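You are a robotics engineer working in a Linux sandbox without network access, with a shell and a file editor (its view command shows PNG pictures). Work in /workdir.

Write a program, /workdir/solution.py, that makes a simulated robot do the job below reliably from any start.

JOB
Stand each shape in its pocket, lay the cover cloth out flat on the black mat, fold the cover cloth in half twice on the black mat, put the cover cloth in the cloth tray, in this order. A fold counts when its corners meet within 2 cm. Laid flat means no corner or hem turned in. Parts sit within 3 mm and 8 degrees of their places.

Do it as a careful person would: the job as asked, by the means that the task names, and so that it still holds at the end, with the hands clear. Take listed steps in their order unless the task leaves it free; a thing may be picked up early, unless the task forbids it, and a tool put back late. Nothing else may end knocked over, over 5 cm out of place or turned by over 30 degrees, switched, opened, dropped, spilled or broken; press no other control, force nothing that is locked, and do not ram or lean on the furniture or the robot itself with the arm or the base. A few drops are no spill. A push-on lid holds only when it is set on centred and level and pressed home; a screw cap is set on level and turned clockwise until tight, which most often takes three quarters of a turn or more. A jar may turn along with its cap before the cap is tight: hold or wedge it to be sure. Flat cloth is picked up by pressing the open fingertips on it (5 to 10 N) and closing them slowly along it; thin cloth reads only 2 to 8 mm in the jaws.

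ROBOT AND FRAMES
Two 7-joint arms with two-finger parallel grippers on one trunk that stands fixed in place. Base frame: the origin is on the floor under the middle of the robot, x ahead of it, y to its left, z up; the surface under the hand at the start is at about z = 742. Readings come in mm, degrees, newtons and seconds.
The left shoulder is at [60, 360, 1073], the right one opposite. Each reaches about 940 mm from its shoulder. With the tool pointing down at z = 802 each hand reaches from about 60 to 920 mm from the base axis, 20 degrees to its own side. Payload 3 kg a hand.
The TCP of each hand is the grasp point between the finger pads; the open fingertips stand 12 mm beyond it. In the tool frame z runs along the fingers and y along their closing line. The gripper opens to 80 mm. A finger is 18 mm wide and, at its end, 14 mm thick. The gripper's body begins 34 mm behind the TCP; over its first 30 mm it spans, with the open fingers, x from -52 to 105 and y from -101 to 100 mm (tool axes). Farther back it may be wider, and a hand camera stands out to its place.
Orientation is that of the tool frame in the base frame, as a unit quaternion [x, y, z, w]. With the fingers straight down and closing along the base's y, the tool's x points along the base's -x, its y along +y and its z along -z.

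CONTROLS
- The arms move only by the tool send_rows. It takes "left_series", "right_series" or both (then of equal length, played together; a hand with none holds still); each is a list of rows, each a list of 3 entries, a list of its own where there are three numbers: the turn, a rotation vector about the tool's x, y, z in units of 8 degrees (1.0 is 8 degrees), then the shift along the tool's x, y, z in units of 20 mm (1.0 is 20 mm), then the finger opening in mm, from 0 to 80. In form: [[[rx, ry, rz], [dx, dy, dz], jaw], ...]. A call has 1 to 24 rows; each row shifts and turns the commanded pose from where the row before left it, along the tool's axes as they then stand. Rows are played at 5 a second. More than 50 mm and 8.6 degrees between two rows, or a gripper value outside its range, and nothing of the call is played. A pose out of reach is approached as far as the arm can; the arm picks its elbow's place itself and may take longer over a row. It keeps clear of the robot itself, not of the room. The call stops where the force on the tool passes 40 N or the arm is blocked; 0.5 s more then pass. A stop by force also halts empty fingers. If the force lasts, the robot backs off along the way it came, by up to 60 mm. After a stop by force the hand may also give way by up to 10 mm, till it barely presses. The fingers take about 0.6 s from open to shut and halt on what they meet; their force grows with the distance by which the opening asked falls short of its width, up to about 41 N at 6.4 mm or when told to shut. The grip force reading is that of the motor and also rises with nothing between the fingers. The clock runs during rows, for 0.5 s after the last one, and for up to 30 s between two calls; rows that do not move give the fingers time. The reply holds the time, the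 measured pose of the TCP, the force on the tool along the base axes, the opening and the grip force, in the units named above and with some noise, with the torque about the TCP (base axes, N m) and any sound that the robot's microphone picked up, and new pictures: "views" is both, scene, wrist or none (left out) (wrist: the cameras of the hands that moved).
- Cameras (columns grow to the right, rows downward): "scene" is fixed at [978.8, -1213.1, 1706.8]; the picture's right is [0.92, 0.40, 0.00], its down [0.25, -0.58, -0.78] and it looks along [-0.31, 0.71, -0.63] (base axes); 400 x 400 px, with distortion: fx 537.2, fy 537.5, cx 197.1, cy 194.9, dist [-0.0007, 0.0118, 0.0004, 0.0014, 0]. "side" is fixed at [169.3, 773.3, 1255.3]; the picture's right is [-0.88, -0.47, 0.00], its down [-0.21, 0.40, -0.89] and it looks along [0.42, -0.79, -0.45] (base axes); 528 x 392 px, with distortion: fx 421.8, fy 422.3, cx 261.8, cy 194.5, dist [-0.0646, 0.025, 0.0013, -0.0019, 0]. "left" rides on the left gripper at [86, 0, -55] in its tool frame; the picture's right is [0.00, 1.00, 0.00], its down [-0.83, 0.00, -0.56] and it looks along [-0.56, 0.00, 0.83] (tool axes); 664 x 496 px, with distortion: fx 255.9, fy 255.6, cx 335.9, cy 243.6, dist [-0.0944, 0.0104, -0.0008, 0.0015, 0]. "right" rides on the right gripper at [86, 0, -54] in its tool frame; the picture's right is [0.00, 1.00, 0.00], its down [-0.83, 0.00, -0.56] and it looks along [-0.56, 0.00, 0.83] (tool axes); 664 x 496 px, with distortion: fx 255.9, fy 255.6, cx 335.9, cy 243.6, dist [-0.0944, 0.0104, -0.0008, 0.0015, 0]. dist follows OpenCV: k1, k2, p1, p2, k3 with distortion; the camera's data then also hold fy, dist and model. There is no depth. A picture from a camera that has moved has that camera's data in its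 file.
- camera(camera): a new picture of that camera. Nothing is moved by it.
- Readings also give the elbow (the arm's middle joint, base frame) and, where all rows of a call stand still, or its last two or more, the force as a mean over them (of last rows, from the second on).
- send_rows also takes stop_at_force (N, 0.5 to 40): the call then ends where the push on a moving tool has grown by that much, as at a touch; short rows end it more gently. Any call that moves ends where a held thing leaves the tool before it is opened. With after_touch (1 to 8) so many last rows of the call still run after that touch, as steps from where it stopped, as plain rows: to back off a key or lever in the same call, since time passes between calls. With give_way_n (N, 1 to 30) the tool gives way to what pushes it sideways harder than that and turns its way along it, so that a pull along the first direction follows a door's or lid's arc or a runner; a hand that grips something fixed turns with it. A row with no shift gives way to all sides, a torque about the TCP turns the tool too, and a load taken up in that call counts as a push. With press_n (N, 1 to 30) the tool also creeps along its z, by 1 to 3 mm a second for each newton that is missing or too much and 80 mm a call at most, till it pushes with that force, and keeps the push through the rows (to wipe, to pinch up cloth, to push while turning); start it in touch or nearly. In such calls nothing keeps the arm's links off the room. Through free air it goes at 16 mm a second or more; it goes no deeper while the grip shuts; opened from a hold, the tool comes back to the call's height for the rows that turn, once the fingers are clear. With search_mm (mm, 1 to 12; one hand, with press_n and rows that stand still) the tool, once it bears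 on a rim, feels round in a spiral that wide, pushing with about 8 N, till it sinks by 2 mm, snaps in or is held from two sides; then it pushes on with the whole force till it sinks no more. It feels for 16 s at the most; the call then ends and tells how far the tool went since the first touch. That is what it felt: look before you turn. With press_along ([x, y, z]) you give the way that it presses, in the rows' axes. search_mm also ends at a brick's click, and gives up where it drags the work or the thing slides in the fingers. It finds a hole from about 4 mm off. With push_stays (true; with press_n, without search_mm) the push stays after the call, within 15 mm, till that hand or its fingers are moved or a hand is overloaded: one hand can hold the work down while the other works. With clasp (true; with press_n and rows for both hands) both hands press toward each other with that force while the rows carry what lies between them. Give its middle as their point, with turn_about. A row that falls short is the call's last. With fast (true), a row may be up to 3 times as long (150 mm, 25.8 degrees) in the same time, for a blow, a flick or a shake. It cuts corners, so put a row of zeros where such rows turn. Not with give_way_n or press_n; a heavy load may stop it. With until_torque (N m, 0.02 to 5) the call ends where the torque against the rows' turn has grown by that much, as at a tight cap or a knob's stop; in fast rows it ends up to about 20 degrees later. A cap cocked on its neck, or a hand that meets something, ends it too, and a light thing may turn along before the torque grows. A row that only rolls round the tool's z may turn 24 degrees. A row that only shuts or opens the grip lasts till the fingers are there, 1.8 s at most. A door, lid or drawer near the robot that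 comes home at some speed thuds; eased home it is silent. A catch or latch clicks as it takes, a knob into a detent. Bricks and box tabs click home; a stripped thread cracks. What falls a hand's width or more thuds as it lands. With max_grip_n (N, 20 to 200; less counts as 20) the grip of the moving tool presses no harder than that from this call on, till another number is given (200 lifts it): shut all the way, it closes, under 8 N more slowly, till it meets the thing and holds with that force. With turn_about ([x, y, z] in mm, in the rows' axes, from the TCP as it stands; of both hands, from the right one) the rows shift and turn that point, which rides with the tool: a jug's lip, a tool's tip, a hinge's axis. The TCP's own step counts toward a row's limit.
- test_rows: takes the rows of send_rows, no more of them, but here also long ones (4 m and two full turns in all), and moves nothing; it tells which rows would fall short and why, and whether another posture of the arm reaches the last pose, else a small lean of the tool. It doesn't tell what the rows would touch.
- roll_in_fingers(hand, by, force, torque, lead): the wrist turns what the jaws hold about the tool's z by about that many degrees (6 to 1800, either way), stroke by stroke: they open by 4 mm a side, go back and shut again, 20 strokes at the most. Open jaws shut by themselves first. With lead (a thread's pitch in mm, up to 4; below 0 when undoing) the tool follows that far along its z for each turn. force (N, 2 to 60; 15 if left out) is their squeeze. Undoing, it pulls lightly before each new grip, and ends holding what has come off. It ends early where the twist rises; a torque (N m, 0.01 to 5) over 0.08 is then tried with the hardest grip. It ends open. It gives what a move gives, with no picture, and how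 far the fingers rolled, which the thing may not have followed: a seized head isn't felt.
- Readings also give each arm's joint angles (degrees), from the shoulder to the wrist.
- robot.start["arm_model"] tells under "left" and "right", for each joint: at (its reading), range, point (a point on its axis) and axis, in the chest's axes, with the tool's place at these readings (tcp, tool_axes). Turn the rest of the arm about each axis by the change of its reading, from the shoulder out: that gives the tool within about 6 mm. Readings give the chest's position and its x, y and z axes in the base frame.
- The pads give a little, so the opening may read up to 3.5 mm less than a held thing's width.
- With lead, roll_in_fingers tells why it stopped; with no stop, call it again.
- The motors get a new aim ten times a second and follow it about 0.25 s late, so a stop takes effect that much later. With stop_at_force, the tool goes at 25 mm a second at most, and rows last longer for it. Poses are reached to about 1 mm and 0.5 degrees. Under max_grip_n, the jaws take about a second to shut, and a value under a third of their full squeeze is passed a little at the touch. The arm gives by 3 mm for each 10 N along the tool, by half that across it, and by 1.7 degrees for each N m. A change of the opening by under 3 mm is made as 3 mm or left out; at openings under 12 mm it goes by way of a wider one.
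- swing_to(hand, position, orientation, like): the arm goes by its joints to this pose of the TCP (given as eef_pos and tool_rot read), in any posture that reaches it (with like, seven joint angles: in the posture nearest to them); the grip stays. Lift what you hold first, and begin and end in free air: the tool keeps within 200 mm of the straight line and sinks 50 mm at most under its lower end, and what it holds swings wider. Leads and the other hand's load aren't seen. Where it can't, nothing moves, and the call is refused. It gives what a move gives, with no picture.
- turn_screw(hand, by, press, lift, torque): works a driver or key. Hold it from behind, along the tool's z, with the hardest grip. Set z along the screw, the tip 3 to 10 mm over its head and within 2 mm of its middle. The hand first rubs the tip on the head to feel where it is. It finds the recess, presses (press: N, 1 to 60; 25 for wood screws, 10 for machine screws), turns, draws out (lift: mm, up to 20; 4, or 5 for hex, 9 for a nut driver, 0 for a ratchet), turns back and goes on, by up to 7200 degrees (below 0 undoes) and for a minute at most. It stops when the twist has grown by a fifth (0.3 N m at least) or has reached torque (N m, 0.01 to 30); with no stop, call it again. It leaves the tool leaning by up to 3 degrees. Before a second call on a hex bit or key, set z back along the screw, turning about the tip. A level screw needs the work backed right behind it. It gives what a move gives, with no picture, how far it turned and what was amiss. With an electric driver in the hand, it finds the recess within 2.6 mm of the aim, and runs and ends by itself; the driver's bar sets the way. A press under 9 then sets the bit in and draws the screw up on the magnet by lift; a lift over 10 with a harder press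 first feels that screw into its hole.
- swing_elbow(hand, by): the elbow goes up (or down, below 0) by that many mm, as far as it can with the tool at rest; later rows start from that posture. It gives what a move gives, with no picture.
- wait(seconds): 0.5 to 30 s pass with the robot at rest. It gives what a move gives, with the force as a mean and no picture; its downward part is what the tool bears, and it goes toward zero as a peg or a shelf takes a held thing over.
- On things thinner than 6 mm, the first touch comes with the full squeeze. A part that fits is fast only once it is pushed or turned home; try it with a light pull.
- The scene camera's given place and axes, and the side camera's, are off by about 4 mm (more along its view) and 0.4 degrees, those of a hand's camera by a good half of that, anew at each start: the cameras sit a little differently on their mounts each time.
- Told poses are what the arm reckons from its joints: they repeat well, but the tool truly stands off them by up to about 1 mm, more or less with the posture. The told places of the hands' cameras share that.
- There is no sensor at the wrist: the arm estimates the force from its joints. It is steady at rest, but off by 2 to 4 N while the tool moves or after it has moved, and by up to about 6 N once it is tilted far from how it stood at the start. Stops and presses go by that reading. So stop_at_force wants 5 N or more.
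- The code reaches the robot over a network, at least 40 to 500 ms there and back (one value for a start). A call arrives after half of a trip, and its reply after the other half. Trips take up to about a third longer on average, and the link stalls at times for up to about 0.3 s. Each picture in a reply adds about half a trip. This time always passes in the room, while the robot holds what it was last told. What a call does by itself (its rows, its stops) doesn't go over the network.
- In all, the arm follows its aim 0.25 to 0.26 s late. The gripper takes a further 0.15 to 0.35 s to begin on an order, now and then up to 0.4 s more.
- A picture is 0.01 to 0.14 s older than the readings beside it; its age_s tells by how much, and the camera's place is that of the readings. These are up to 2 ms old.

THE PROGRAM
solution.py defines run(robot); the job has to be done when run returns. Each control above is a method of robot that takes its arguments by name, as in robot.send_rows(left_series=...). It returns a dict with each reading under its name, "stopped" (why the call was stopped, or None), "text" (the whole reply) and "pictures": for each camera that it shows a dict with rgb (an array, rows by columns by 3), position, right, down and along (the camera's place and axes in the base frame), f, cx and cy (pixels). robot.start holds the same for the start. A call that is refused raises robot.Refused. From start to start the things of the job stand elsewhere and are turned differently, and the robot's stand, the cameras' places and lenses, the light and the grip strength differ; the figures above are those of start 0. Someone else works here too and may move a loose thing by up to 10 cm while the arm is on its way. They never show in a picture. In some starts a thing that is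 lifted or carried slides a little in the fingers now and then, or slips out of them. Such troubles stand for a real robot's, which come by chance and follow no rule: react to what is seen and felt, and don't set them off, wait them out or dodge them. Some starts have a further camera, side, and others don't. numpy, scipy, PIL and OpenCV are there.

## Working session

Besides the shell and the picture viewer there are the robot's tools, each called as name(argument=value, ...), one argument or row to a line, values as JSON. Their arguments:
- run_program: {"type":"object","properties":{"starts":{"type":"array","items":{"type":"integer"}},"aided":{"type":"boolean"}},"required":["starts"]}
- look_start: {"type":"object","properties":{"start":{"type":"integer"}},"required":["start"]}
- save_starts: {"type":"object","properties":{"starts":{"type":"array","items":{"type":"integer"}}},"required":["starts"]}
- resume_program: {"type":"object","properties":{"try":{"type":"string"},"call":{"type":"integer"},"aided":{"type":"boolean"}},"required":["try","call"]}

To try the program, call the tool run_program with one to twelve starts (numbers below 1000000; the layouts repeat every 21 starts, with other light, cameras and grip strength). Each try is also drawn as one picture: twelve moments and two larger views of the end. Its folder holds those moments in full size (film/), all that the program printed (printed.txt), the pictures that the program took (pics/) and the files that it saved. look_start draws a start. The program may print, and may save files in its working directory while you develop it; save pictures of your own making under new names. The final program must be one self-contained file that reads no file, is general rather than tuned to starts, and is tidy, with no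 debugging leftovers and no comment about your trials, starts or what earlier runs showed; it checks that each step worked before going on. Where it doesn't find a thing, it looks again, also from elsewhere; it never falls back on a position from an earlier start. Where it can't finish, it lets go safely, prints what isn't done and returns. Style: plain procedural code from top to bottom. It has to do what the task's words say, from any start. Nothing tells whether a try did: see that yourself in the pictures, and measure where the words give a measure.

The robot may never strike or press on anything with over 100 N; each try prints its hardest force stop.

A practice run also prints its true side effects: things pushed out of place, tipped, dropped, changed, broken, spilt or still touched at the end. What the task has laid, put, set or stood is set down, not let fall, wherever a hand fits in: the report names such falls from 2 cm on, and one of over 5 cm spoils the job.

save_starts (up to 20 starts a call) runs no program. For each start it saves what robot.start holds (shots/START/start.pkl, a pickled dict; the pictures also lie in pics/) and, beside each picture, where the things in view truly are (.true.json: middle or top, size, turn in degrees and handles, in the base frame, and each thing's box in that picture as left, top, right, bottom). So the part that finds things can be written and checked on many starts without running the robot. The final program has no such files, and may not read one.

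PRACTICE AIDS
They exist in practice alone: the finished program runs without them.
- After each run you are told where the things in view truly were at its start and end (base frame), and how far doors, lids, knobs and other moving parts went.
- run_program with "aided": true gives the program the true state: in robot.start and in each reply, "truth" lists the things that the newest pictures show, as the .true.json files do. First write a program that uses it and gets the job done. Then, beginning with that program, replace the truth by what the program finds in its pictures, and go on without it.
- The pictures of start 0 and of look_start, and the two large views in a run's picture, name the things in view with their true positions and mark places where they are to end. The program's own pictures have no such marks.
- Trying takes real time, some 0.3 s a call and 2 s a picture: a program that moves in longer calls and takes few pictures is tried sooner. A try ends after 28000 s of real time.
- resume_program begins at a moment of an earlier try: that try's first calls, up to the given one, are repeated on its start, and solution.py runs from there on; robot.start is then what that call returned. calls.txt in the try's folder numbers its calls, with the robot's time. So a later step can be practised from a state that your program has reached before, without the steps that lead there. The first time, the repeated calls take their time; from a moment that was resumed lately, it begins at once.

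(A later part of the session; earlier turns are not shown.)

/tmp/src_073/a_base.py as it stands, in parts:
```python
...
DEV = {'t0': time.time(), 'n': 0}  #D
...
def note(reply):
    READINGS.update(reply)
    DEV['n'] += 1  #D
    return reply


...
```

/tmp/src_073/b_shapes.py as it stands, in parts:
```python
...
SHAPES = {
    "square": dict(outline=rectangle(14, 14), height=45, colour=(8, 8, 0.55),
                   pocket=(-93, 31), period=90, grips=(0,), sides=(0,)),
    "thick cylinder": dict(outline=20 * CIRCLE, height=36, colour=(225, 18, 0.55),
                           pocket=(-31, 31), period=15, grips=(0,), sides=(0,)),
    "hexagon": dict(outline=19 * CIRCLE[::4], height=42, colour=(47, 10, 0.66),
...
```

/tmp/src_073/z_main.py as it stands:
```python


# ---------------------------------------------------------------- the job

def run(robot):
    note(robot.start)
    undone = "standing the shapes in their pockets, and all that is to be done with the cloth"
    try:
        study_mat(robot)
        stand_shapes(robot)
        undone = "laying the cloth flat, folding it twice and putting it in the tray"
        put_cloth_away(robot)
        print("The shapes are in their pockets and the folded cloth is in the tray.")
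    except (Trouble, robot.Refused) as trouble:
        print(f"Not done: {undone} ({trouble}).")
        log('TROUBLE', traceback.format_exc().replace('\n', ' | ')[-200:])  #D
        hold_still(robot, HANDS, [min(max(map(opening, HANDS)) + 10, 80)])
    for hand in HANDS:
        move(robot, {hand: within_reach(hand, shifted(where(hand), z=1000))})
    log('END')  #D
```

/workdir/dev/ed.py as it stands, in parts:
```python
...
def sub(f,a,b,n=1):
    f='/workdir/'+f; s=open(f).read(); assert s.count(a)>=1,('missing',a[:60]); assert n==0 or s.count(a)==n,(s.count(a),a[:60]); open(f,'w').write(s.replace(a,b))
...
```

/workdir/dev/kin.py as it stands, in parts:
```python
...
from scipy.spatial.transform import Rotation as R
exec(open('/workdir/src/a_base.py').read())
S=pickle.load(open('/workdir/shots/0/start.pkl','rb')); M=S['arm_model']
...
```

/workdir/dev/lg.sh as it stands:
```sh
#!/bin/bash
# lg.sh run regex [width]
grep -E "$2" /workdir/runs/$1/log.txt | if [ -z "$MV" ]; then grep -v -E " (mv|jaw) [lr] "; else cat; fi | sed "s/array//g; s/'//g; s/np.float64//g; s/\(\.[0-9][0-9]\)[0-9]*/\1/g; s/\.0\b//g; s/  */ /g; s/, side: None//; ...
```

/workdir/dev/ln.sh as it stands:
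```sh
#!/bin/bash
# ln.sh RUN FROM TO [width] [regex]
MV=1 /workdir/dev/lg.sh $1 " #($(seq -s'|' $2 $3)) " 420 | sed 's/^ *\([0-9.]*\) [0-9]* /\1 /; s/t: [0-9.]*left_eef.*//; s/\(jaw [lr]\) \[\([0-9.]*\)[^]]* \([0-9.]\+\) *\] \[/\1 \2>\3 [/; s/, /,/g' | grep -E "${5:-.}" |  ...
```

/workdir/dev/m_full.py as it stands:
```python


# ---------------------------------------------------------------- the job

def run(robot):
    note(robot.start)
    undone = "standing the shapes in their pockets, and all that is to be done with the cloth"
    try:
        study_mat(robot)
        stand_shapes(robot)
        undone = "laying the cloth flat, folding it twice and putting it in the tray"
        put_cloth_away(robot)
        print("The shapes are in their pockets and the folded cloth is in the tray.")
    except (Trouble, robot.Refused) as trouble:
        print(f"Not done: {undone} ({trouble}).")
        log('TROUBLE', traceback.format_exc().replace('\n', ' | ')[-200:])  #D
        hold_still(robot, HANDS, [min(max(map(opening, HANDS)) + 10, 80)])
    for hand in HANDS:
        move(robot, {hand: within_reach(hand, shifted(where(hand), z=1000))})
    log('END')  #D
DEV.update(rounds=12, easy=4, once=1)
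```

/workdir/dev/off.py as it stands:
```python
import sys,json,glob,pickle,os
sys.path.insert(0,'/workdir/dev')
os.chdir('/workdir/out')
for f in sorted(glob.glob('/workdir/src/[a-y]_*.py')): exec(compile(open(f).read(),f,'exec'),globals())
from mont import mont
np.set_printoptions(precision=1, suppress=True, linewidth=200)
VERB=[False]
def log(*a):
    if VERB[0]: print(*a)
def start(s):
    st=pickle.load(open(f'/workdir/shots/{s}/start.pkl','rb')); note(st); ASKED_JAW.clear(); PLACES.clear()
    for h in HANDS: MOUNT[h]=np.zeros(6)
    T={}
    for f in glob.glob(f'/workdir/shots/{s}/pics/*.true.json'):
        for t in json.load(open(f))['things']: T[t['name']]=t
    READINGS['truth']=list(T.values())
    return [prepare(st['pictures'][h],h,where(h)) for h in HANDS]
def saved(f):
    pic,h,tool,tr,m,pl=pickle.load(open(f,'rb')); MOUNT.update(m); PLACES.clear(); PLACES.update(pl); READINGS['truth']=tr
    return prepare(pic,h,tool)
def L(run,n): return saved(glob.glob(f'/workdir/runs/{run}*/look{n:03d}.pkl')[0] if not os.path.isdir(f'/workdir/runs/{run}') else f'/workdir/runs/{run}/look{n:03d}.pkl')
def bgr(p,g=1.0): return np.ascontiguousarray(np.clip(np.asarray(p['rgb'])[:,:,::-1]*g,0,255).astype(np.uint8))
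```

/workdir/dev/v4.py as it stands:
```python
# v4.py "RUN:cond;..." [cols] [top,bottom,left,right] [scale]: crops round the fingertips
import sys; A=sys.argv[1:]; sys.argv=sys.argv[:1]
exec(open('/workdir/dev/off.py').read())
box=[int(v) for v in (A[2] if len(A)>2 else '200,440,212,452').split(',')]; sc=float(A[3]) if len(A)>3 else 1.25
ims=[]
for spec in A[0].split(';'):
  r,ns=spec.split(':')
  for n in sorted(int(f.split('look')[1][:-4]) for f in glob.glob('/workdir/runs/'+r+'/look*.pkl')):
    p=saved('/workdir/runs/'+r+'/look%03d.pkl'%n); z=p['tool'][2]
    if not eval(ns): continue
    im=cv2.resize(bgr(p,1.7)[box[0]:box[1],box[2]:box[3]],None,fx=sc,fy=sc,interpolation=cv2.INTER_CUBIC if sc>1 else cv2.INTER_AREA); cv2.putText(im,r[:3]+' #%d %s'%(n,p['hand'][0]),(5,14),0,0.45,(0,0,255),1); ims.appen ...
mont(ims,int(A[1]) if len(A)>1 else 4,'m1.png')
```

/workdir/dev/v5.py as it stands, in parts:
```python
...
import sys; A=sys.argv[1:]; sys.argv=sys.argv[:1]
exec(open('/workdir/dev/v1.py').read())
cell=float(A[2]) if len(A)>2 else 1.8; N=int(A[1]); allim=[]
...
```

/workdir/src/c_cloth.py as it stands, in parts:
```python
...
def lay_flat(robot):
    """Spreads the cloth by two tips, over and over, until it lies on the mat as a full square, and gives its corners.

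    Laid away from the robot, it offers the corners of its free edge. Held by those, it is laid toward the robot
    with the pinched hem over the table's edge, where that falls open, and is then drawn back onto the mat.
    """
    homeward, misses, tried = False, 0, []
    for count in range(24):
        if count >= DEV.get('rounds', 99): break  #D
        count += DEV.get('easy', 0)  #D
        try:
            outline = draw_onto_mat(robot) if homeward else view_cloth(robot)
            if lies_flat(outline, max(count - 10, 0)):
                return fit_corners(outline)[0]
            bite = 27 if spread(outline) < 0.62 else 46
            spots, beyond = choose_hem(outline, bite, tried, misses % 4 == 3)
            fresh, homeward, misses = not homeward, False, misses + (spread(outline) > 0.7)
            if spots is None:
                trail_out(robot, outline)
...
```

```bash
cd /workdir; dev/lg.sh 074_start13 "FLAT|HANG|TROUBLE|TOWED|MEET|PINCHED|INTRAY|CARRY|stopped" 230 | tail -22; python3 dev/v1.py 073 2.6 7
```

```text
 526.7 1139 #6 FLAT? a [[ 609.3 -30.2] [ 420.8 -26.3] [ 416.4 -407.1] [ 602.9 -406.4]] [188.5 380.9 186.5 376.3] 5.48
 543.7 1174 #12 TOWED [ 622. -243.8] ([[712, -53, 744], [710, -55, 743], [418, -292, 744], [422, -289, 745]], 0.51, 752)
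 552.8 1200 #17 TOWED [ 577.8 -170.2] ([[764, -74, 744], [761, -75, 743], [389, -82, 744], [394, -82, 745]], 0.51, 750)
 559.9 1211 #23 FLAT? 187 [[ 767.2 -72.8] [ 389.2 -80.4] [ 391.9 -263.7] [ 770.6 -260.6]] [378. 183.3 378.7 187.9] 6.29
 576 1268 #29 PINCHED [2.9] ([[763, -91, 744], [761, -91, 743], [391, -98, 745], [396, -98, 746]], 0.48, 759)
 592.7 1339 #36 PINCHED [3.6, 2.9] ([[728, -63, 743], [728, -65, 743], [423, -68, 744], [427, -69, 746]], 0.44, 777)
 599.6 1373 #38 HANG ([[317, -64, 787], [316, -69, 785], [308, -67, 783], [304, -68, 789]], 0.06, 973) [0.1, 1, -0.7]
 614.8 1440 #48 FLAT? 187 [[ 626.3 -77.4] [ 441.3 -60.5] [ 417.6 -248.2] [ 604.7 -264.4]] [185.8 189.3 187.9 188.2] 4.14
 622.4 1448 #51 MEET 1.83 [442.6 -63.5] [441.3 -64.7] (10, [[-8, -6, 0], [-9, 1, 2], [-7, -1, 4]])
 627.1 1454 #53 CARRY (32, 1, 32, ([ 441.2, -367.6]), (-58.98), ([ 654. , -721.4]))
 647.2 1515 #65 FLAT? 187 [[ 554.5 -294.8] [ 374.9 -256.4] [ 331.8 -434.9] [ 508. -474.2]] [183.7 183.6 180.5 185.3] 4.03
 669 1619 #71 PINCHED [3.6] ([[386, -263, 743], [378, -269, 743], [379, -263, 745], [385, -267, 747]], 0.24, 768)
 686.3 1709 #78 INTRAY ([[514, -524, 745], [507, -532, 746], [510, -532, 748], [520, -537, 752]], 0.24, 767) 220
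 695.2 1716 #81 MEET 10.61 [ 516.4 -528.3] [ 508.2 -535.1] (15, [[-7, -8, 1], [-4, -8, 3], [6, -13, 7]])
```

View /workdir/out/m1.png

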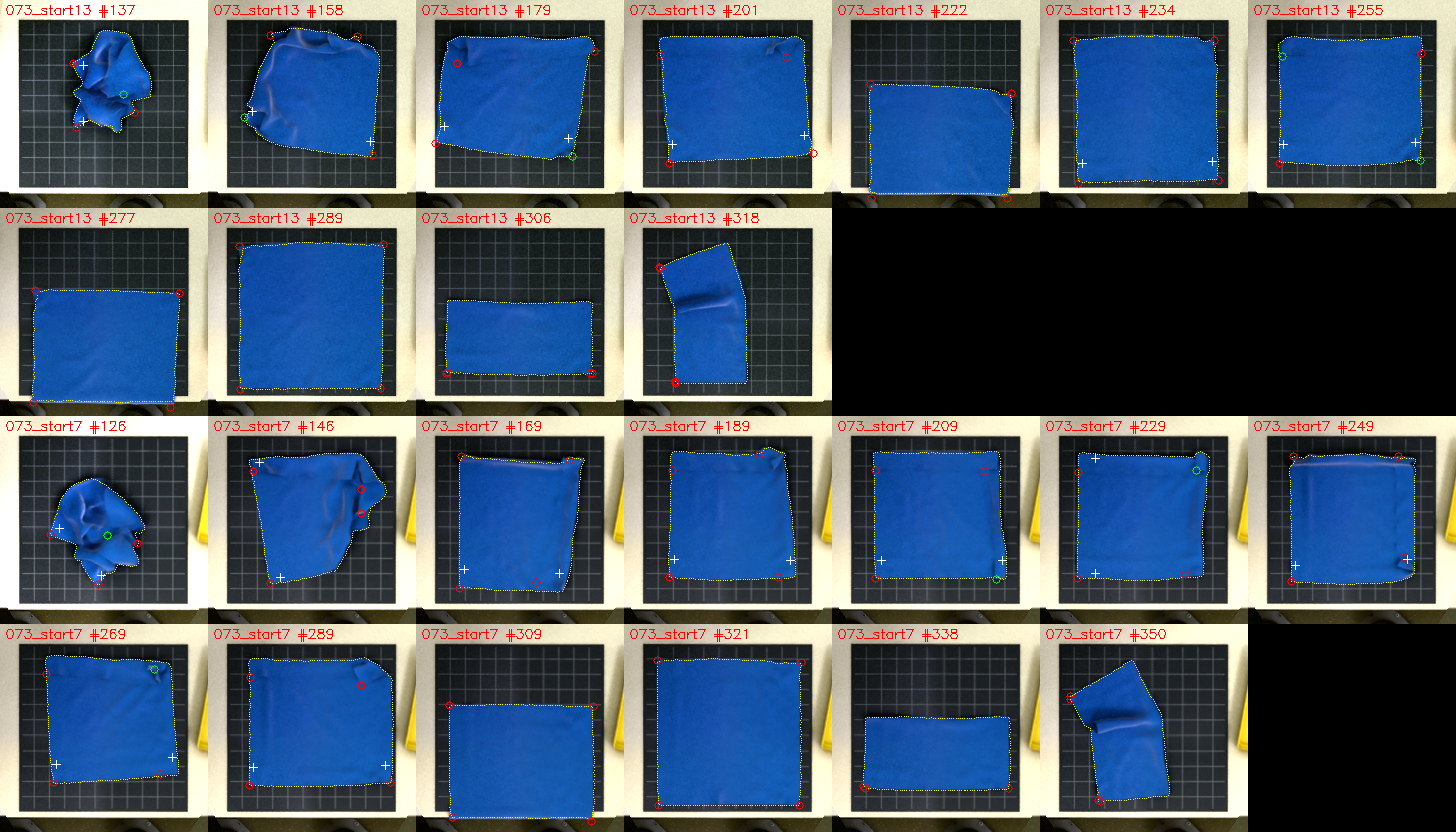

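```bash
cd /workdir; python3 dev/v4.py "074_start13:n in (23,48,51,65,72,78,81) or (30<n<36)" 4 "0,496,0,664" 0.55
```

```text
(no output)
```

View /workdir/out/m1.png

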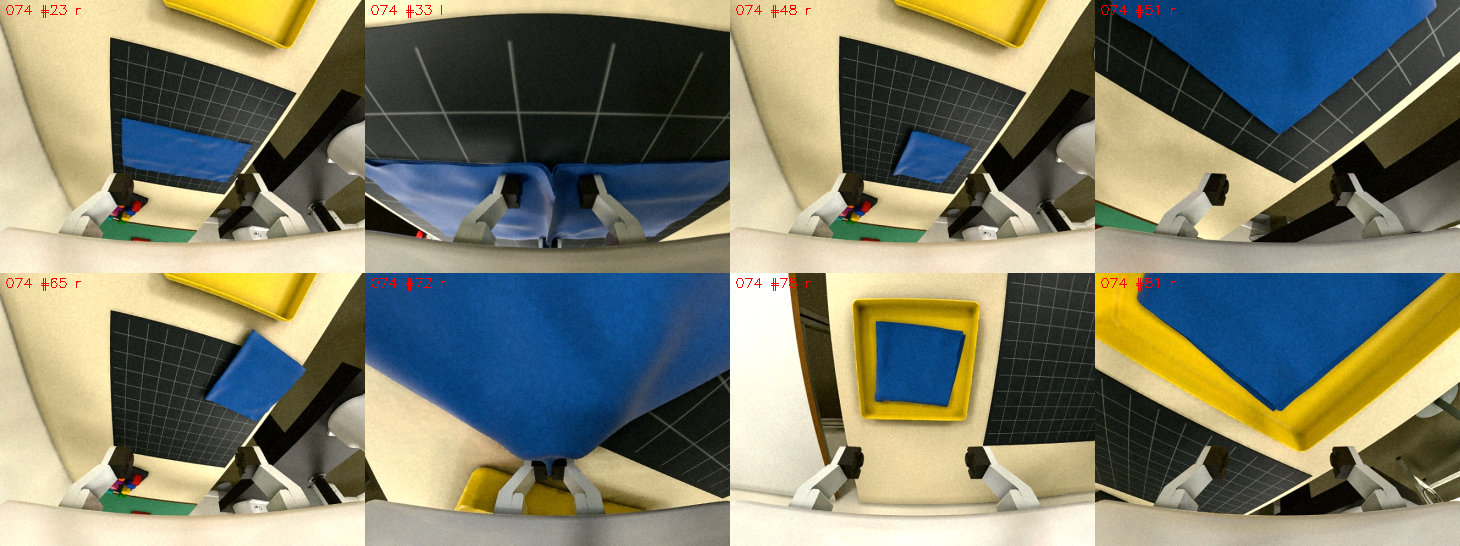

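```bash
cd /workdir; cat > /tmp/e.py <<'EOF'
import sys; sys.path.insert(0,'/workdir/dev')
from ed import *
sub('src/a_base.py',"    DEV['n'] += 1  #D\n","    DEV['n'] += 1  #D\n    if time.time() - DEV['t0'] > DEV.get('limit', 1e9): raise TimeoutError  #D\n")
sub('src/c_cloth.py',"""        if count >= DEV.get('rounds', 99): break  #D
        count += DEV.get('easy', 0)  #D
""","")
EOF
grep -q TimeoutError src/a_base.py || python3 /tmp/e.py
cat > dev/full.sh <<'EOF'
#!/bin/bash
# full.sh LIMIT [DEV settings]
cd /workdir
cat src/z_main.py > dev/m_full.py
cat >> dev/m_full.py <<PY
DEV.update(limit=$1, $2)
run0 = run
def run(robot):
    try: run0(robot)
    except TimeoutError: print('cut short by the development time limit')
PY
dev/build.sh dev/m_full.py
EOF
chmod +x dev/full.sh; dev/full.sh 2600
```

```text
1737 solution.py
```

run_program(
  starts=[16,6],
  aided=true,
)

```text
start 16: the program ran to its end; ended at 1122 s after 635 calls; force stops 1, the hardest at 40 N; side effects: none; picture: runs/075_start16/film.png
truly, at the start (base frame, mm): shape board middle [573.0, 254.0, 750.0], turned -174.0 degrees; square prism middle [300.0, 334.0, 762.0], turned -48.0 degrees; thick cylinder middle [328.0, 443.0, 758.0], turned -38.0 degrees; hexagonal prism middle [380.0, 338.0, 761.0], turned -101.0 degrees; triangular prism middle [483.0, 479.0, 760.0], turned 155.0 degrees; thin cylinder middle [289.0, 256.0, 765.0], turned -95.0 degrees; flat slab middle [315.0, 200.0, 758.0], turned -112.0 degrees; diamond prism middle [373.0, 261.0, 760.0], turned -113.0 degrees; oval prism middle [545.0, 416.0, 759.0], turned -58.0 degrees; cover cloth middle [481.0, -91.0, 761.0], its own corners [[381.0, 17.0, 743.0], [420.0, -133.0, 743.0], [511.0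, -112.0, 789.0], [568.0, -6.0, 743.0]], 28% lying open; black mat top [480.0, -70.0, 742.0], turned -90.0 degrees; cloth tray top [555.0, -467.0, 744.0], turned -99.0 degrees; cloth tray middle [555.0, -467.0, 757.0], turned -99.0 degrees
truly, at the end (base frame, mm): shape board middle [574.0, 254.0, 750.0], turned -174.0 degrees; square prism middle [669.0, 233.0, 768.0], turned -84.0 degrees; thick cylinder middle [607.0, 227.0, 764.0], turned -54.0 degrees; hexagonal prism middle [546.0, 221.0, 767.0], turned -113.0 degrees; triangular prism middle [480.0, 216.0, 766.0], turned 67.0 degrees; thin cylinder middle [405.0, 434.0, 752.0], turned -90.0 degrees; flat slab middle [602.0, 289.0, 764.0], turned -174.0 degrees; diamond prism middle [539.0, 281.0, 766.0], turned -174.0 degrees; oval prism middle [478.0, 275.0, 765.0], turned -173.0 degrees; cover cloth middle [481.0, -91.0, 761.0], its own corners [[381.0, 17.0, 743.0], [420.0, -133.0, 743.0], [511.0, -112.0, 789.0], [568.0, -6.0, 743.0]], 28% lying open; black mat top [480.0, -70.0, 742.0], turned -90.0 degrees; cloth tray top [555.0, -467.0, 744.0], turned -99.0 degrees; cloth tray middle [555.0, -467.0, 757.0], turned -99.0 degrees
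Looking again: the triangle does not go into its pocket
Looking again: the thin cylinder has left the fingers
Looking again: the thin cylinder has left the fingers
Looking again: the thin cylinder has left the fingers
Not done: standing the shapes in their pockets, and all that is to be done with the cloth (not all shapes are in their pockets with the board in its place).

start 6: the program ran to its end; ended at 658 s after 388 calls; force stops 1, the hardest at 40 N; side effects: none; picture: runs/075_start6/film.png
truly, at the start (base frame, mm): shape board middle [847.0, 209.0, 750.0], turned -93.0 degrees; square prism middle [613.0, 306.0, 762.0], turned 176.0 degrees; thick cylinder middle [735.0, 199.0, 758.0], turned -94.0 degrees; hexagonal prism middle [609.0, 79.0, 761.0], turned 25.0 degrees; triangular prism middle [693.0, 298.0, 760.0], turned -45.0 degrees; thin cylinder middle [689.0, 94.0, 765.0], turned 101.0 degrees; flat slab middle [635.0, 138.0, 758.0], turned 57.0 degrees; diamond prism middle [662.0, 195.0, 760.0], turned -112.0 degrees; oval prism middle [708.0, 391.0, 759.0], turned -6.0 degrees; cover cloth middle [770.0, -223.0, 764.0], its own corners [[659.0, -143.0, 749.0], [703.0, -300.0, 743.0], [764.0, -249.0, 793.0], [856.0, -133.0, 745.0]], 27% lying open; black mat top [730.0, -170.0, 742.0], turned -90.0 degrees; cloth tray top [661.0, -587.0, 744.0], turned -92.0 degrees; cloth tray middle [661.0, -587.0, 757.0], turned -92.0 degrees
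truly, at the end (base frame, mm): shape board middle [843.0, 210.0, 750.0], turned -93.0 degrees; square prism middle [878.0, 302.0, 768.0], turned -93.0 degrees; thick cylinder middle [876.0, 240.0, 764.0], turned -86.0 degrees; hexagonal prism middle [873.0, 177.0, 767.0], turned 87.0 degrees; triangular prism middle [874.0, 115.0, 766.0], turned -93.0 degrees; thin cylinder middle [817.0, 304.0, 771.0], turned 110.0 degrees; flat slab middle [814.0, 242.0, 764.0], turned 87.0 degrees; diamond prism middle [811.0, 181.0, 766.0], turned -93.0 degrees; oval prism middle [807.0, 118.0, 765.0], turned 86.0 degrees; cover cloth middle [662.0, -588.0, 747.0], its own corners [[745.0, -497.0, 745.0], [744.0, -498.0, 751.0], [746.0, -493.0, 747.0], [744.0, -494.0, 746.0]], 25% lying open; black mat top [730.0, -170.0, 742.0], turned -90.0 degrees; cloth tray top [661.0, -587.0, 744.0], turned -92.0 degrees; cloth tray middle [661.0, -587.0, 757.0], turned -92.0 degrees; worn brown gear middle [635.0, 720.0, 751.0], turned -90.0 degrees
The shapes are in their pockets and the folded cloth is in the tray.
```

```bash
cd /workdir; cat > dev/sm.sh <<'EOF'
#!/bin/bash
for r in /workdir/runs/$1*; do r=$(basename $r); echo $r; /workdir/dev/lg.sh $r "SHAPES DONE|FLAT|TROUBLE|TOWED|MEET|STRETCHED|INTRAY|stopped|TRAIL|END" 400 | sed -E 's/^ *([0-9]+)[.0-9]* /\1 /; s/FLAT\? ([0-9]* ?)\[\[.*\]\]/F \1/; s/\.[0-9]+//g; s/(SHAPES DONE).*/\1/; s/(TOWED).*\]\],/\1/' | cut -c1-150 | awk '/STRETCHED/{printf " S%s", $5; next} {printf "\n%s", $0}' | tail -${2:-40}; echo; done
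EOF
chmod +x dev/sm.sh; dev/sm.sh 075
```

```text
075_start16
366 495 #185 TROUBLE the thin cylinder has left the fingers
395 537 #199 stopped: stopped in row 8 (left hand): the force on the tool changed by as much as was asked; 
415 564 #211 stopped: stopped in row 8 (left hand): the force on the tool changed by as much as was asked; 
435 588 #223 stopped: stopped in row 8 (left hand): the force on the tool changed by as much as was asked; 
454 614 #235 stopped: stopped in row 7 (left hand): the force on the tool changed by as much as was asked; 
474 640 #247 stopped: stopped in row 8 (left hand): the force on the tool changed by as much as was asked; 
495 669 #259 stopped: stopped in row 8 (left hand): the force on the tool changed by as much as was asked; 
516 693 #271 stopped: stopped in row 8 (left hand): the force on the tool changed by as much as was asked; 
538 717 #283 stopped: stopped in row 8 (left hand): the force on the tool changed by as much as was asked; 
559 739 #295 stopped: stopped in row 8 (left hand): the force on the tool changed by as much as was asked; 
576 755 #305 stopped: stopped in row 4 (left hand): the held thing left the tool; 
577 755 #306 TROUBLE the thin cylinder has left the fingers
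602 784 #317 stopped: stopped in row 8 (left hand): the force on the tool changed by as much as was asked; 
621 807 #329 stopped: stopped in row 8 (left hand): the force on the tool changed by as much as was asked; 
640 830 #341 stopped: stopped in row 8 (left hand): the force on the tool changed by as much as was asked; 
660 852 #353 stopped: stopped in row 8 (left hand): the force on the tool changed by as much as was asked; 
679 870 #365 stopped: stopped in row 8 (left hand): the force on the tool changed by as much as was asked; 
699 892 #377 stopped: stopped in row 8 (left hand): the force on the tool changed by as much as was asked; 
718 911 #389 stopped: stopped in row 8 (left hand): the force on the tool changed by as much as was asked; 
738 931 #401 stopped: stopped in row 8 (left hand): the force on the tool changed by as much as was asked; 
757 951 #413 stopped: stopped in row 8 (left hand): the force on the tool changed by as much as was asked; 
777 975 #425 stopped: stopped in row 8 (left hand): the force on the tool changed by as much as was asked; 
792 992 #435 stopped: stopped in row 4 (left hand): the held thing left the tool; 
794 993 #436 TROUBLE the thin cylinder has left the fingers
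818 1017 #447 stopped: stopped in row 8 (left hand): the force on the tool changed by as much as was asked; 
838 1038 #459 stopped: stopped in row 8 (left hand): the force on the tool changed by as much as was asked; 
858 1057 #471 stopped: stopped in row 8 (left hand): the force on the tool changed by as much as was asked; 
878 1080 #483 stopped: stopped in row 8 (left hand): the force on the tool changed by as much as was asked; 
897 1101 #495 stopped: stopped in row 8 (left hand): the force on the tool changed by as much as was asked; 
917 1124 #507 stopped: stopped in row 8 (left hand): the force on the tool changed by as much as was asked; 
938 1147 #519 stopped: stopped in row 8 (left hand): the force on the tool changed by as much as was asked; 
958 1172 #531 stopped: stopped in row 8 (left hand): the force on the tool changed by as much as was asked; 
977 1193 #543 stopped: stopped in row 8 (left hand): the force on the tool changed by as much as was asked; 
995 1211 #555 stopped: stopped in row 1 (left hand): the held thing left the tool; 
1014 1234 #567 stopped: stopped in row 8 (left hand): the force on the tool changed by as much as was asked; 
1034 1257 #579 stopped: stopped in row 8 (left hand): the force on the tool changed by as much as was asked; 
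1053 1281 #591 stopped: stopped in row 8 (left hand): the force on the tool changed by as much as was asked; 
1073 1304 #603 stopped: stopped in row 8 (left hand): the force on the tool changed by as much as was asked; 
1117 1361 #632 TROUBLE ne 1098, in stand_shapes | raise Trouble("not all shapes are in their pockets with the board in its place") | <run_path>.Troubl
1121 1365 #635 END
075_start6

49 66 #27 stopped: stopped in row 8 (left hand): the force on the tool changed by as much as was asked; 
66 89 #39 stopped: stopped in row 8 (left hand): the force on the tool changed by as much as was asked; 
81 108 #51 stopped: stopped in row 8 (left hand): the force on the tool changed by as much as was asked; 
97 127 #62 stopped: stopped in row 8 (left hand): the force on the tool changed by as much as was asked; 
144 188 #92 stopped: stopped in row 8 (left hand): the force on the tool changed by as much as was asked; 
162 212 #104 stopped: stopped in row 8 (left hand): the force on the tool changed by as much as was asked; 
179 236 #116 stopped: stopped in row 8 (left hand): the force on the tool changed by as much as was asked; 
196 264 #128 stopped: stopped in row 8 (left hand): the force on the tool changed by as much as was asked; 
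212 289 #140 stopped: stopped in row 6 (left hand): the force on the tool changed by as much as was asked; 
250 360 #163 SHAPES DONE
258 375 #171 F  [253 156 207 150] 27 254
278 470 #179 stopped: stopped in row 6 (right hand): the force on the tool changed by as much as was asked;  S321
295 531 #191 F  [306 375 321 329] 15 781
311 593 #199 stopped: stopped in row 1 (right hand): the force on the tool changed by as much as was asked;  S345
326 650 #211 FLAT? draw [292 369 286 364] 8 [121 -3. ]
339 674 #216 stopped: stopped in row 11 (right hand): the force on the tool passed its limit at 40 N (the readings are from after the stop); t
349 686 #224 FLAT? draw [369 368 357 362] 12 [54 -0]
370 715 #236 FLAT? draw [376 368 371. 363] 12 [5 0]
370 715 #236 F  [376 368 371. 363] 12 974
388 753 #244 stopped: stopped in row 1 (right hand): the force on the tool changed by as much as was asked;  S341
404 797 #256 F  [322. 362 321 367] 11 840
421 849 #264 stopped: stopped in row 1 (left hand): the force on the tool changed by as much as was asked;  S338
436 884 #276 FLAT? draw [271. 360 289 371] 5 [130 -10]
457 912 #288 FLAT? draw [374 363 371 370] 7 [21 0]
475 936 #300 FLAT? draw [373 364 371 368] 6 [ 3 -1. ]
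475 936 #300 F  [373 364 371 368] 6 976
507 1036 #317 F 374  [187. 374 183. 369] 10
524 1075 #323 TOWED 0, 753)
534 1106 #328 TOWED 0, 752)
540 1116 #334 F 187  [372 183. 373 185] 8
584 1316 #356 F 187  [185 187 187 185] 4
592 1323 #359 MEET 3 [600 -26] [597 -28] (8, [[-4, 4, 6], [-6, 5, 2], [-3, 0, 1]])
617 1380 #372 F 187  [189 188. 186 186] 4
648 1499 #383 INTRAY ([[745, -497, 745], [744, -498, 751], [746, -493, 747], [744, -494, 746]], 0, 767) 230
655 1505 #386 MEET 1 [ 746 -496. ] [ 745 -494] (6, [[-1, -1, 6], [1, 4, 2], [-1, 3, 1]])
658 1507 #388 END
```

```bash
cd /workdir; sed -i 's/|stopped|TRAIL/|passed its limit|left the tool|blocked|TRAIL/' dev/sm.sh; dev/lg.sh 075_start16 "TRANSFER|RAISE|SEAT|SEARCHED|TROUBLE|CENTRE|passed its|left the tool|CLOSE thin" 200 | sed 's/^ *\([0-9.]*\) [0-9]* /\1 /' | head -48
```

```text
68.2 #30 TRANSFER triangle 16.55 (210, 90, 0) (330, 90, 0)
89.9 #39 stopped: stopped in row 4 (left hand): the held thing left the tool; 
89.9 #39 SEAT triangle [-0.5 -0.2 17.2 0.1 0.1 0.1] [[483, 212.8, 766], 66, 0, [746, 786]]
101.4 #40 SEARCHED triangle [ 1.7 2. 17.4 0.4 -0.1 0.1]
101.4 #40 TROUBLE the triangle does not go into its pocket
142.8 #56 CENTRE triangle [ 0. -2.1 -0.8] 1.38 true [ -0.7 -1.6 0. 0. 746. ]
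153.3 #63 CENTRE triangle [ 0.7 -0. -0. ] 0.81 true [ 0.4 0.5 1. 0. 746. ]
153.3 #63 TRANSFER diamond 16.43 (148.7, 90, 0) (-31.3, 90, 0)
170.7 #72 SEAT diamond [ 0.3 0.2 0.1 -0.2 -0.2 0. ] [[539, 281, 766], -174, 0, [746, 786]]
173.5 #75 CENTRE diamond [-0.5 -1.2 0.3] 0.94 true [ -0.9 -0.6 0. 0. 746. ]
173.5 #75 TRANSFER hexagon 16.61 (210, 90, 0) (390, 90, 0)
191.5 #84 SEAT hexagon [-0.8 0.1 1.8 0.2 -0.1 0.1] [[545, 221, 767], -113, 0, [746, 788]]
194.3 #87 CENTRE hexagon [0. 0.8 0. ] 0.32 true [ -0.4 1.1 1. 0. 746. ]
194.3 #87 TRANSFER oval 15.25 (0, -90, 0) (180, -90, 0)
214 #96 SEAT oval [-0.1 -0.1 -1. -0.5 -0.1 -0.2] [[478, 275, 765], -173, 0, [746, 784]]
217 #99 CENTRE oval [-0.2 -0.2 1.9] 0.71 true [ -0.3 -0.1 1. 0. 746. ]
217 #99 TRANSFER thick cylinder 7.92 (240, 90, 25) None
238.8 #111 TRANSFER thick cylinder 16.68 (240, 90, 0) (45, 90, 0)
255.6 #120 SEAT thick cylinder [ 0.7 -0.2 0.8 0. -0.3 -0. ] [[608, 227, 764], -54, 0, [746, 782]]
258.6 #123 CENTRE thick cylinder [-0.4 0.6 0. ] 0.34 true [ -1.1 0.6 0. 0. 746. ]
258.6 #123 TRANSFER slab 7.23 (90, 90, 25) None
280.6 #135 TRANSFER slab 15.60 (180, 90, 0) (0, 90, 0)
299.5 #144 SEAT slab [-0.1 -0.2 -0.5 -0.3 -0.3 -0.2] [[601, 287, 764], -174, 0, [746, 782]]
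302.4 #147 CENTRE slab [-0.6 -1.9 -0.7] 1.00 true [ -0.6 -1.1 0. 0. 746. ]
312.8 #154 CENTRE slab [0.5 0.2 0.3] 0.34 true [ 0.4 0.9 0. 0. 746. ]
312.8 #154 TRANSFER square 7.92 (180, 90, 25) None
333.2 #166 TRANSFER square 16.61 (0, -90, 0) (180, -90, 0)
349.5 #175 SEAT square [-0.2 0.7 -0.5 -0. -0.2 -0.2] [[669, 234, 769], -84, 0, [746, 791]]
352.3 #178 CENTRE square [-0.2 0.1 -0. ] 0.41 true [ -0.7 0.1 0. 0. 746. ]
352.3 #178 TRANSFER thin cylinder 7.91 (15, -90, 25) None
357.1 #180 CLOSE thin cylinder {place: ([288.9, 257. , 6.1]), misfit: 0.25, foot: 740, seated: False} [[289, 256, 765], -95, 0, [740, 790]]
364.6 #184 stopped: stopped in row 6 (left hand): the held thing left the tool; 
366.1 #185 TROUBLE the thin cylinder has left the fingers
376.8 #191 RAISE thin cylinder 180 0 [ 9.7 -inf 11.2 4.9 11.3 5.1 9.8 3.6 -11.8 -inf]
382.5 #193 CLOSE thin cylinder {place: ([354.3, 197. , 325.7]), misfit: 0.29, foot: 740, side: 0, seated: False} [[354, 197, 752], -124, 90, [737, 767]]
400.5 #203 CLOSE thin cylinder {place: ([404.5, 432.2, 179.6]), misfit: 0.32, foot: 740, side: 0, seated: False} [[404, 432, 752], -90, 90, [736, 768]]
400.5 #203 RAISE thin cylinder 180 0 [-inf -inf 11. 4.8 11.5 5.2 10. 3.7 -inf -inf]
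403.1 #205 CLOSE thin cylinder {place: ([404.5, 432.6, 179.5]), misfit: 0.31, foot: 740, side: 0, seated: False} [[404, 432, 752], -90, 90, [736, 768]]
420 #215 CLOSE thin cylinder {place: ([405.1, 432.3, 179.8]), misfit: 0.36, foot: 740, side: 0, seated: False} [[405, 432, 752], -90, 90, [735, 769]]
420 #215 RAISE thin cylinder 180 0 [-inf -inf 11. 4.8 11.5 5.2 10. 3.7 -inf -inf]
422.5 #217 CLOSE thin cylinder {place: ([405.2, 432.2, 179.8]), misfit: 0.31, foot: 740, side: 0, seated: False} [[405, 432, 752], -90, 90, [735, 769]]
439.8 #227 CLOSE thin cylinder {place: ([404.8, 434.8, 180.1]), misfit: 0.34, foot: 740, side: 0, seated: False} [[405, 434, 752], -90, 90, [735, 768]]
439.8 #227 RAISE thin cylinder 180 0 [-inf -inf 11. 4.8 11.5 5.2 10. 3.7 -inf -inf]
442.3 #229 CLOSE thin cylinder {place: ([404.9, 434.7, 180.1]), misfit: 0.35, foot: 740, side: 0, seated: False} [[405, 434, 752], -90, 90, [735, 768]]
459.1 #239 CLOSE thin cylinder {place: ([405.5, 434.2, 179.8]), misfit: 0.35, foot: 740, side: 0, seated: False} [[405, 433, 752], -90, 90, [735, 768]]
459.1 #239 RAISE thin cylinder 180 0 [-inf -inf 11. 4.8 11.5 5.2 10. 3.7 -inf -inf]
461.5 #241 CLOSE thin cylinder {place: ([405.3, 434.1, 179.8]), misfit: 0.35, foot: 740, side: 0, seated: False} [[405, 433, 752], -90, 90, [735, 768]]
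479.2 #251 CLOSE thin cylinder {place: ([404.4, 435.1, 180. ]), misfit: 0.35, foot: 740, side: 0, seated: False} [[404, 435, 752], -90, 90, [736, 768]]
```

```bash
cd /workdir; grep -n "40 N\|limit" runs/075_start16/log.txt | cut -c1-200 | head -5; dev/ln.sh 075_start16 39 56 200 | grep -v SHAPE | head -24; dev/ln.sh 075_start16 182 186 220; dev/ln.sh 075_start6 212 217 220;  dev/ln.sh 075_start6 277 282 220; grep -c "left the tool" runs/*/log.txt | grep -v ":0"
```

```text
45: 101.4  130 #40   jaw l [0, 0, 0] [480.6, 217.7, 798.4] F [-0.1, 3.2, 1.6] w 0.0 15.7 stopped in row 3 (left hand): the force on the tool passed its limit at 40 N (the readings are from after the s
48: 106.5  135 #41   mv l [553, 254, 970, 0, 0, 0, 80] err [-0.5 -0.5 -0.6 -0.1  0.3 -0.2] F [0.2, 1.5, -1.3] w 79.9 0.1 q [2, 0, 11, 134, 0, 45, 12] stops so far: 1, the hardest at 40 N 
50: 109.4  138 #43   mv l [520, 329, 970, 0, 0, 0, 80] err [ 0.2  0.3  0.1 -0.1 -0.2 -0.1] F [-0.2, 0.8, -0.6] w 79.9 0.1 q [-2, -6, 6, 142, 1, 44, 3] stops so far: 1, the hardest at 40 N 
52: 113.1  143 #45   mv l [390, 379, 970, 0, 0, 0, 80] err [-0.5 -0.7 -0.1 -0.1 -0.2 -0.1] F [-0.3, 1.2, -0.2] w 79.9 0.1 q [-4, -30, 2, 165, 1, 46, -4] stops so far: 1, the hardest at 40 N 
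54: 117.8  149 #47   mv l [620, 519, 970, 0, 0, 0, 80] err [-0.2  1.3  0.5  0.3  0.1  0.1] F [0.6, 1.8, 0.7] w 79.9 0.1 q [-10, 12, -6, 118, 2, 49, -17] stops so far: 1, the hardest at 40 N 
89.9 #39 stopped: stopped in row 4 (left hand): the held thing left the tool; 
89.9 #39 mv l [479,216,777,-114,0,0,0] err [-0.5 -0.2 21.2 0.1 0.1 0.1] F [-1.4,1.9,0.7] w 0 15.3 q [4,17,12,147,-13,16,-85] stopped in row 4 (left hand): the held thing left the tool; 
89.9 #39 SEAT triangle [-0.5 -0.2 17.2 0.1 0.1 0.1] [[483,212.8,766],66,0,[746,786]]
101.4 #40 jaw l 0>0 [480.6,217.7,798.4] F [-0.1,3.2,1.6] w 0 15.7 stopped in row 3 (left hand): the force on the tool passed its limit at 40 N (the readings are from after the stop); 
101.4 #40 SEARCHED triangle [ 1.7 2. 17.4 0.4 -0.1 0.1]
101.4 #40 TROUBLE the triangle does not go into its pocket
106.5 #41 mv l [553,254,970,0,0,0,80] err [-0.5 -0.5 -0.6 -0.1 0.3 -0.2] F [0.2,1.5,-1.3] w 79.9 0.1 q [2,0,11,134,0,45,12] stops so far: 1,the hardest at 40 N 
106.5 #42 BOARD (([573.5,254.9,186.2]),0.85) [574,254,750] -174
109.4 #43 mv l [520,329,970,0,0,0,80] err [ 0.2 0.3 0.1 -0.1 -0.2 -0.1] F [-0.2,0.8,-0.6] w 79.9 0.1 q [-2,-6,6,142,1,44,3] stops so far: 1,the hardest at 40 N 
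109.4 #44 BOARD (([573.5,254.8,186.2]),0.88) [574,254,750] -174
113.1 #45 mv l [390,379,970,0,0,0,80] err [-0.5 -0.7 -0.1 -0.1 -0.2 -0.1] F [-0.3,1.2,-0.2] w 79.9 0.1 q [-4,-30,2,165,1,46,-4] stops so far: 1,the hardest at 40 N 
113.1 #46 BOARD (([574.1,254.3,186.1]),0.83) [574,254,750] -174
117.8 #47 mv l [620,519,970,0,0,0,80] err [-0.2 1.3 0.5 0.3 0.1 0.1] F [0.6,1.8,0.7] w 79.9 0.1 q [-10,12,-6,118,2,49,-17] stops so far: 1,the hardest at 40 N 
117.8 #48 BOARD (([573.9,254.4,186.1]),0.85) [574,254,750] -174
123.4 #49 mv l [560,149,970,0,0,0,80] err [-1.6 -0.3 0.1 0. 0.2 0.3] F [-0.1,0.8,-0.8] w 79.9 0 q [12,6,11,127,-2,47,25] stops so far: 1,the hardest at 40 N 
123.4 #50 BOARD (([573. ,255.3,186.2]),0.84) [574,254,750] -174
129.2 #51 mv l [790,379,970,0,0,0,80] err [ 0. 0.5 -2.1 -0.2 -0.2 -0.2] F [0.6,0.3,-1.2] w 79.9 0 q [-3,39,2,77,-2,64,-1] stops so far: 1,the hardest at 40 N 
129.2 #52 BOARD (([776.7,512.9,-0.8]),0.06) [574,254,750] -174
135.8 #53 mv l [370,149,970,0,0,0,80] err [ 1. -1. -0.2 0. -0.1 0.1] F [-0.6,0.8,-1.4] w 79.9 0.1 q [17,-22,18,157,10,44,27] stops so far: 1,the hardest at 40 N 
135.8 #54 BOARD (([573.7,255.2,186.2]),0.78) [574,254,750] -174
142.8 #55 mv l [489,217,850,-54,0,0,42] err [-0.4 0.4 0.5 0. 0.3 -0.2] F [-0.6,1.4,-0.6] w 42.1 0.1 q [10,9,8,147,-3,24,-34] stops so far: 1,the hardest at 40 N 
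142.8 #56 BOARD [573.6 254.8 186.2] 0.82 [574,254,750] -174
142.8 #56 CENTRE triangle [ 0. -2.1 -0.8] 1.38 true [ -0.7 -1.6 0. 0. 746. ]

361.1 #182 mv l [289,257,785,-69,-9,23,33] err [-0.9 0.1 0.2 -0.1 0. -0.3] F [2.1,0.2,1.1] w 32.4 0.1 q [-2,7,28,166,-38,33,-6] stops so far: 1,the hardest at 40 N 
362.6 #183 jaw l [0] [288.2,257.2,784.9] F [2.1,0.4,0.8] w 23.2 20.1 stops so far: 1,the hardest at 40 N
364.6 #184 stopped: stopped in row 6 (left hand): the held thing left the tool; 
364.6 #184 mv l [360,179,850,-69,-9,23,0] err [-0.1 -0.6 0. -0.2 -0.4 0.4] F [0.4,0,-1.1] w 0 15.1 q [2,5,34,150,-21,50,-16] stops so far: 1,the hardest at 40 Nstopped in row 6 (left hand): the held thing left the tool; 
366.1 #185 mv l [360,179,850,-69,-9,23,0] err [-0.1 -0.5 0.1 -0. 0.1 0.1] F [1,0.3,-1.8] w 0 16.2 q [2,4,34,150,-21,49,-16] stops so far: 1,the hardest at 40 N 
366.1 #185 TROUBLE the thin cylinder has left the fingers
370.1 #186 mv l [553,254,970,0,0,0,80] err [ 0.6 1.3 -0.8 0.1 -0.2 -0.2] F [0.2,0.9,0.8] w 79.7 0.1 q [-9,1,21,134,0,46,12] stops so far: 1,the hardest at 40 N 

329.4 #212 mv l [577,168,1009,-105,0,0,80] err [-0.1 -0.3 0.1 0.1 0.2 -0.3] F [-0.6,-1.3,-0.1] w 80 0 q [2,5,19,122,-2,53,-83] 
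333.2 #213 mv r [760,-167,830,179,24,0,70] err [-0.1 -0.3 -0.1 0.1 0.2 -0.2] F [-0.2,0.5,2.3] w 72 0.2 q [-16,51,36,96,-69,30,-118] 
334.6 #214 mv r [760,-167,759,179,24,0,70] err [-0.2 -0.2 -0.3 0. 0. 0.2] F [-2.1,1.8,2.2] w 69 0.1 q [-13,59,31,91,-75,27,-113] 
336.2 #215 jaw r 70>70 [762.9,-166.8,758] F [-3.1,0.3,10.1] w 69 0.1 
339.3 #216 stopped: stopped in row 11 (right hand): the force on the tool passed its limit at 40 N (the readings are from after the stop); t
339.3 #216 mv r [881,-170,758,180,24,0,70] err [-3.7 -1. -1.1 -0.5 -0.7 -0.2] F [0.4,0.8,2.1] w 68.8 0.2 q [-6,80,37,52,-60,40,-141] stops so far: 1,the hardest at 40 Nstopped in row 11 (right hand): the force on the too
340.6 #217 mv r [878,-171,850,180,23,0,70] err [-0.8 -1.1 -0.4 -0.1 -0. -0. ] F [0.5,0.5,-0.4] w 69 0 q [-9,68,39,61,-58,44,-140] stops so far: 1,the hardest at 40 N 

439.4 #277 mv l [576,167,1011,-105,0,0,80] err [-0.1 -0.4 -0.3 0.4 -0. 0. ] F [1,-0.4,-1] w 79.8 0 q [-1,5,22,123,-2,53,-83] stops so far: 1,the hardest at 40 N 
443.2 #278 mv r [751,-160,830,183,24,1,70] err [ 0.7 -0.1 0.7 0.1 0.1 -0. ] F [-0.1,1.4,1.9] w 69.6 0 q [12,42,2,103,-27,13,-144] stops so far: 1,the hardest at 40 N 
444.6 #279 mv r [751,-160,759,183,24,1,70] err [-0.2 0.8 -0.4 0.1 0.1 -0. ] F [0,1.1,0.9] w 69.6 0 q [16,51,-2,99,-27,8,-142] stops so far: 1,the hardest at 40 N 
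446.3 #280 jaw r 70>70 [754,-158.9,758.3] F [-3,0.2,10] w 69.6 0 stops so far: 1,the hardest at 40 N
449.3 #281 mv r [881,-170,758,180,24,0,70] err [-3.6 -1.3 0. -0.2 -0.6 0.1] F [-1.3,-0.8,2.3] w 69.6 0.5 q [9,73,7,55,-22,30,-154] stops so far: 1,the hardest at 40 N 
450.7 #282 mv r [878,-171,850,180,23,0,70] err [ 0. 0.1 -0.5 0. 0.1 -0.1] F [-0.9,0.8,1.7] w 69.6 0 q [8,61,9,64,-22,34,-154] stops so far: 1,the hardest at 40 N 

runs/031_start16/log.txt:2
runs/032_start26/log.txt:28
runs/034_start12/log.txt:3
runs/034_start3/log.txt:3
runs/034_start8/log.txt:3
runs/036_start12/log.txt:3
runs/039_start12/log.txt:3
runs/044_start12/log.txt:3
runs/044_start2/log.txt:3
runs/051_start5/log.txt:1
runs/053_start5/log.txt:1
runs/054_start5/log.txt:1
runs/056_start13/log.txt:8
runs/056_start16/log.txt:18
runs/057_start16/log.txt:2
runs/058_start6/log.txt:2
runs/062_start6/log.txt:2
runs/065_start6/log.txt:2
runs/068_start6/log.txt:1
runs/073_start13/log.txt:2
runs/075_start16/log.txt:10
runs/075_start6/log.txt:2
```

```bash
cd /workdir; ls dev/*.py | tr '\n' ' '; grep -l "RAISE" runs/*/log.txt; grep -l "raise_shape\|lay_over\|topple\|tip_over" dev/*.py; for f in runs/*/log.txt; do n=$(grep -c " SEAT " $f); [ $n -gt 2 ] && echo -n "$(echo $f | cut -d/ -f2):$n "; done
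```

```text
dev/base0.py dev/base1.py dev/beam.py dev/c_cloth_splay.py dev/colstat.py dev/crop.py dev/e1.py dev/e10.py dev/e11.py dev/e12.py dev/e13.py dev/e14.py dev/e15.py dev/e16.py dev/e17.py dev/e2.py dev/e3.py dev/e4.py dev/e5.py dev/e6.py dev/e7.py dev/e8.py dev/e9.py dev/ed.py dev/kin.py dev/m_conv.py dev/m_f2.py dev/m_fall.py dev/m_flat.py dev/m_full.py dev/m_gap.py dev/m_rel.py dev/m_shapes.py dev/m_x.py dev/mont.py dev/off.py dev/pin.py dev/summ.py dev/t1.py dev/t10.py dev/t11.py dev/t12.py dev/t2.py dev/t3.py dev/t4.py dev/t5.py dev/t6.py dev/t7.py dev/t8.py dev/t9.py dev/v1.py dev/v2.py dev/v3.py dev/v4.py dev/v5.py dev/vis.py dev/x_lib.py runs/032_start26/log.txt
runs/032_start31/log.txt
runs/075_start16/log.txt
030_start5:14 031_start0:15 031_start1:15 031_start10:9 031_start16:13 032_start26:6 032_start31:8 057_start0:8 057_start16:8 073_start13:8 073_start7:8 075_start16:7 075_start6:8 
```

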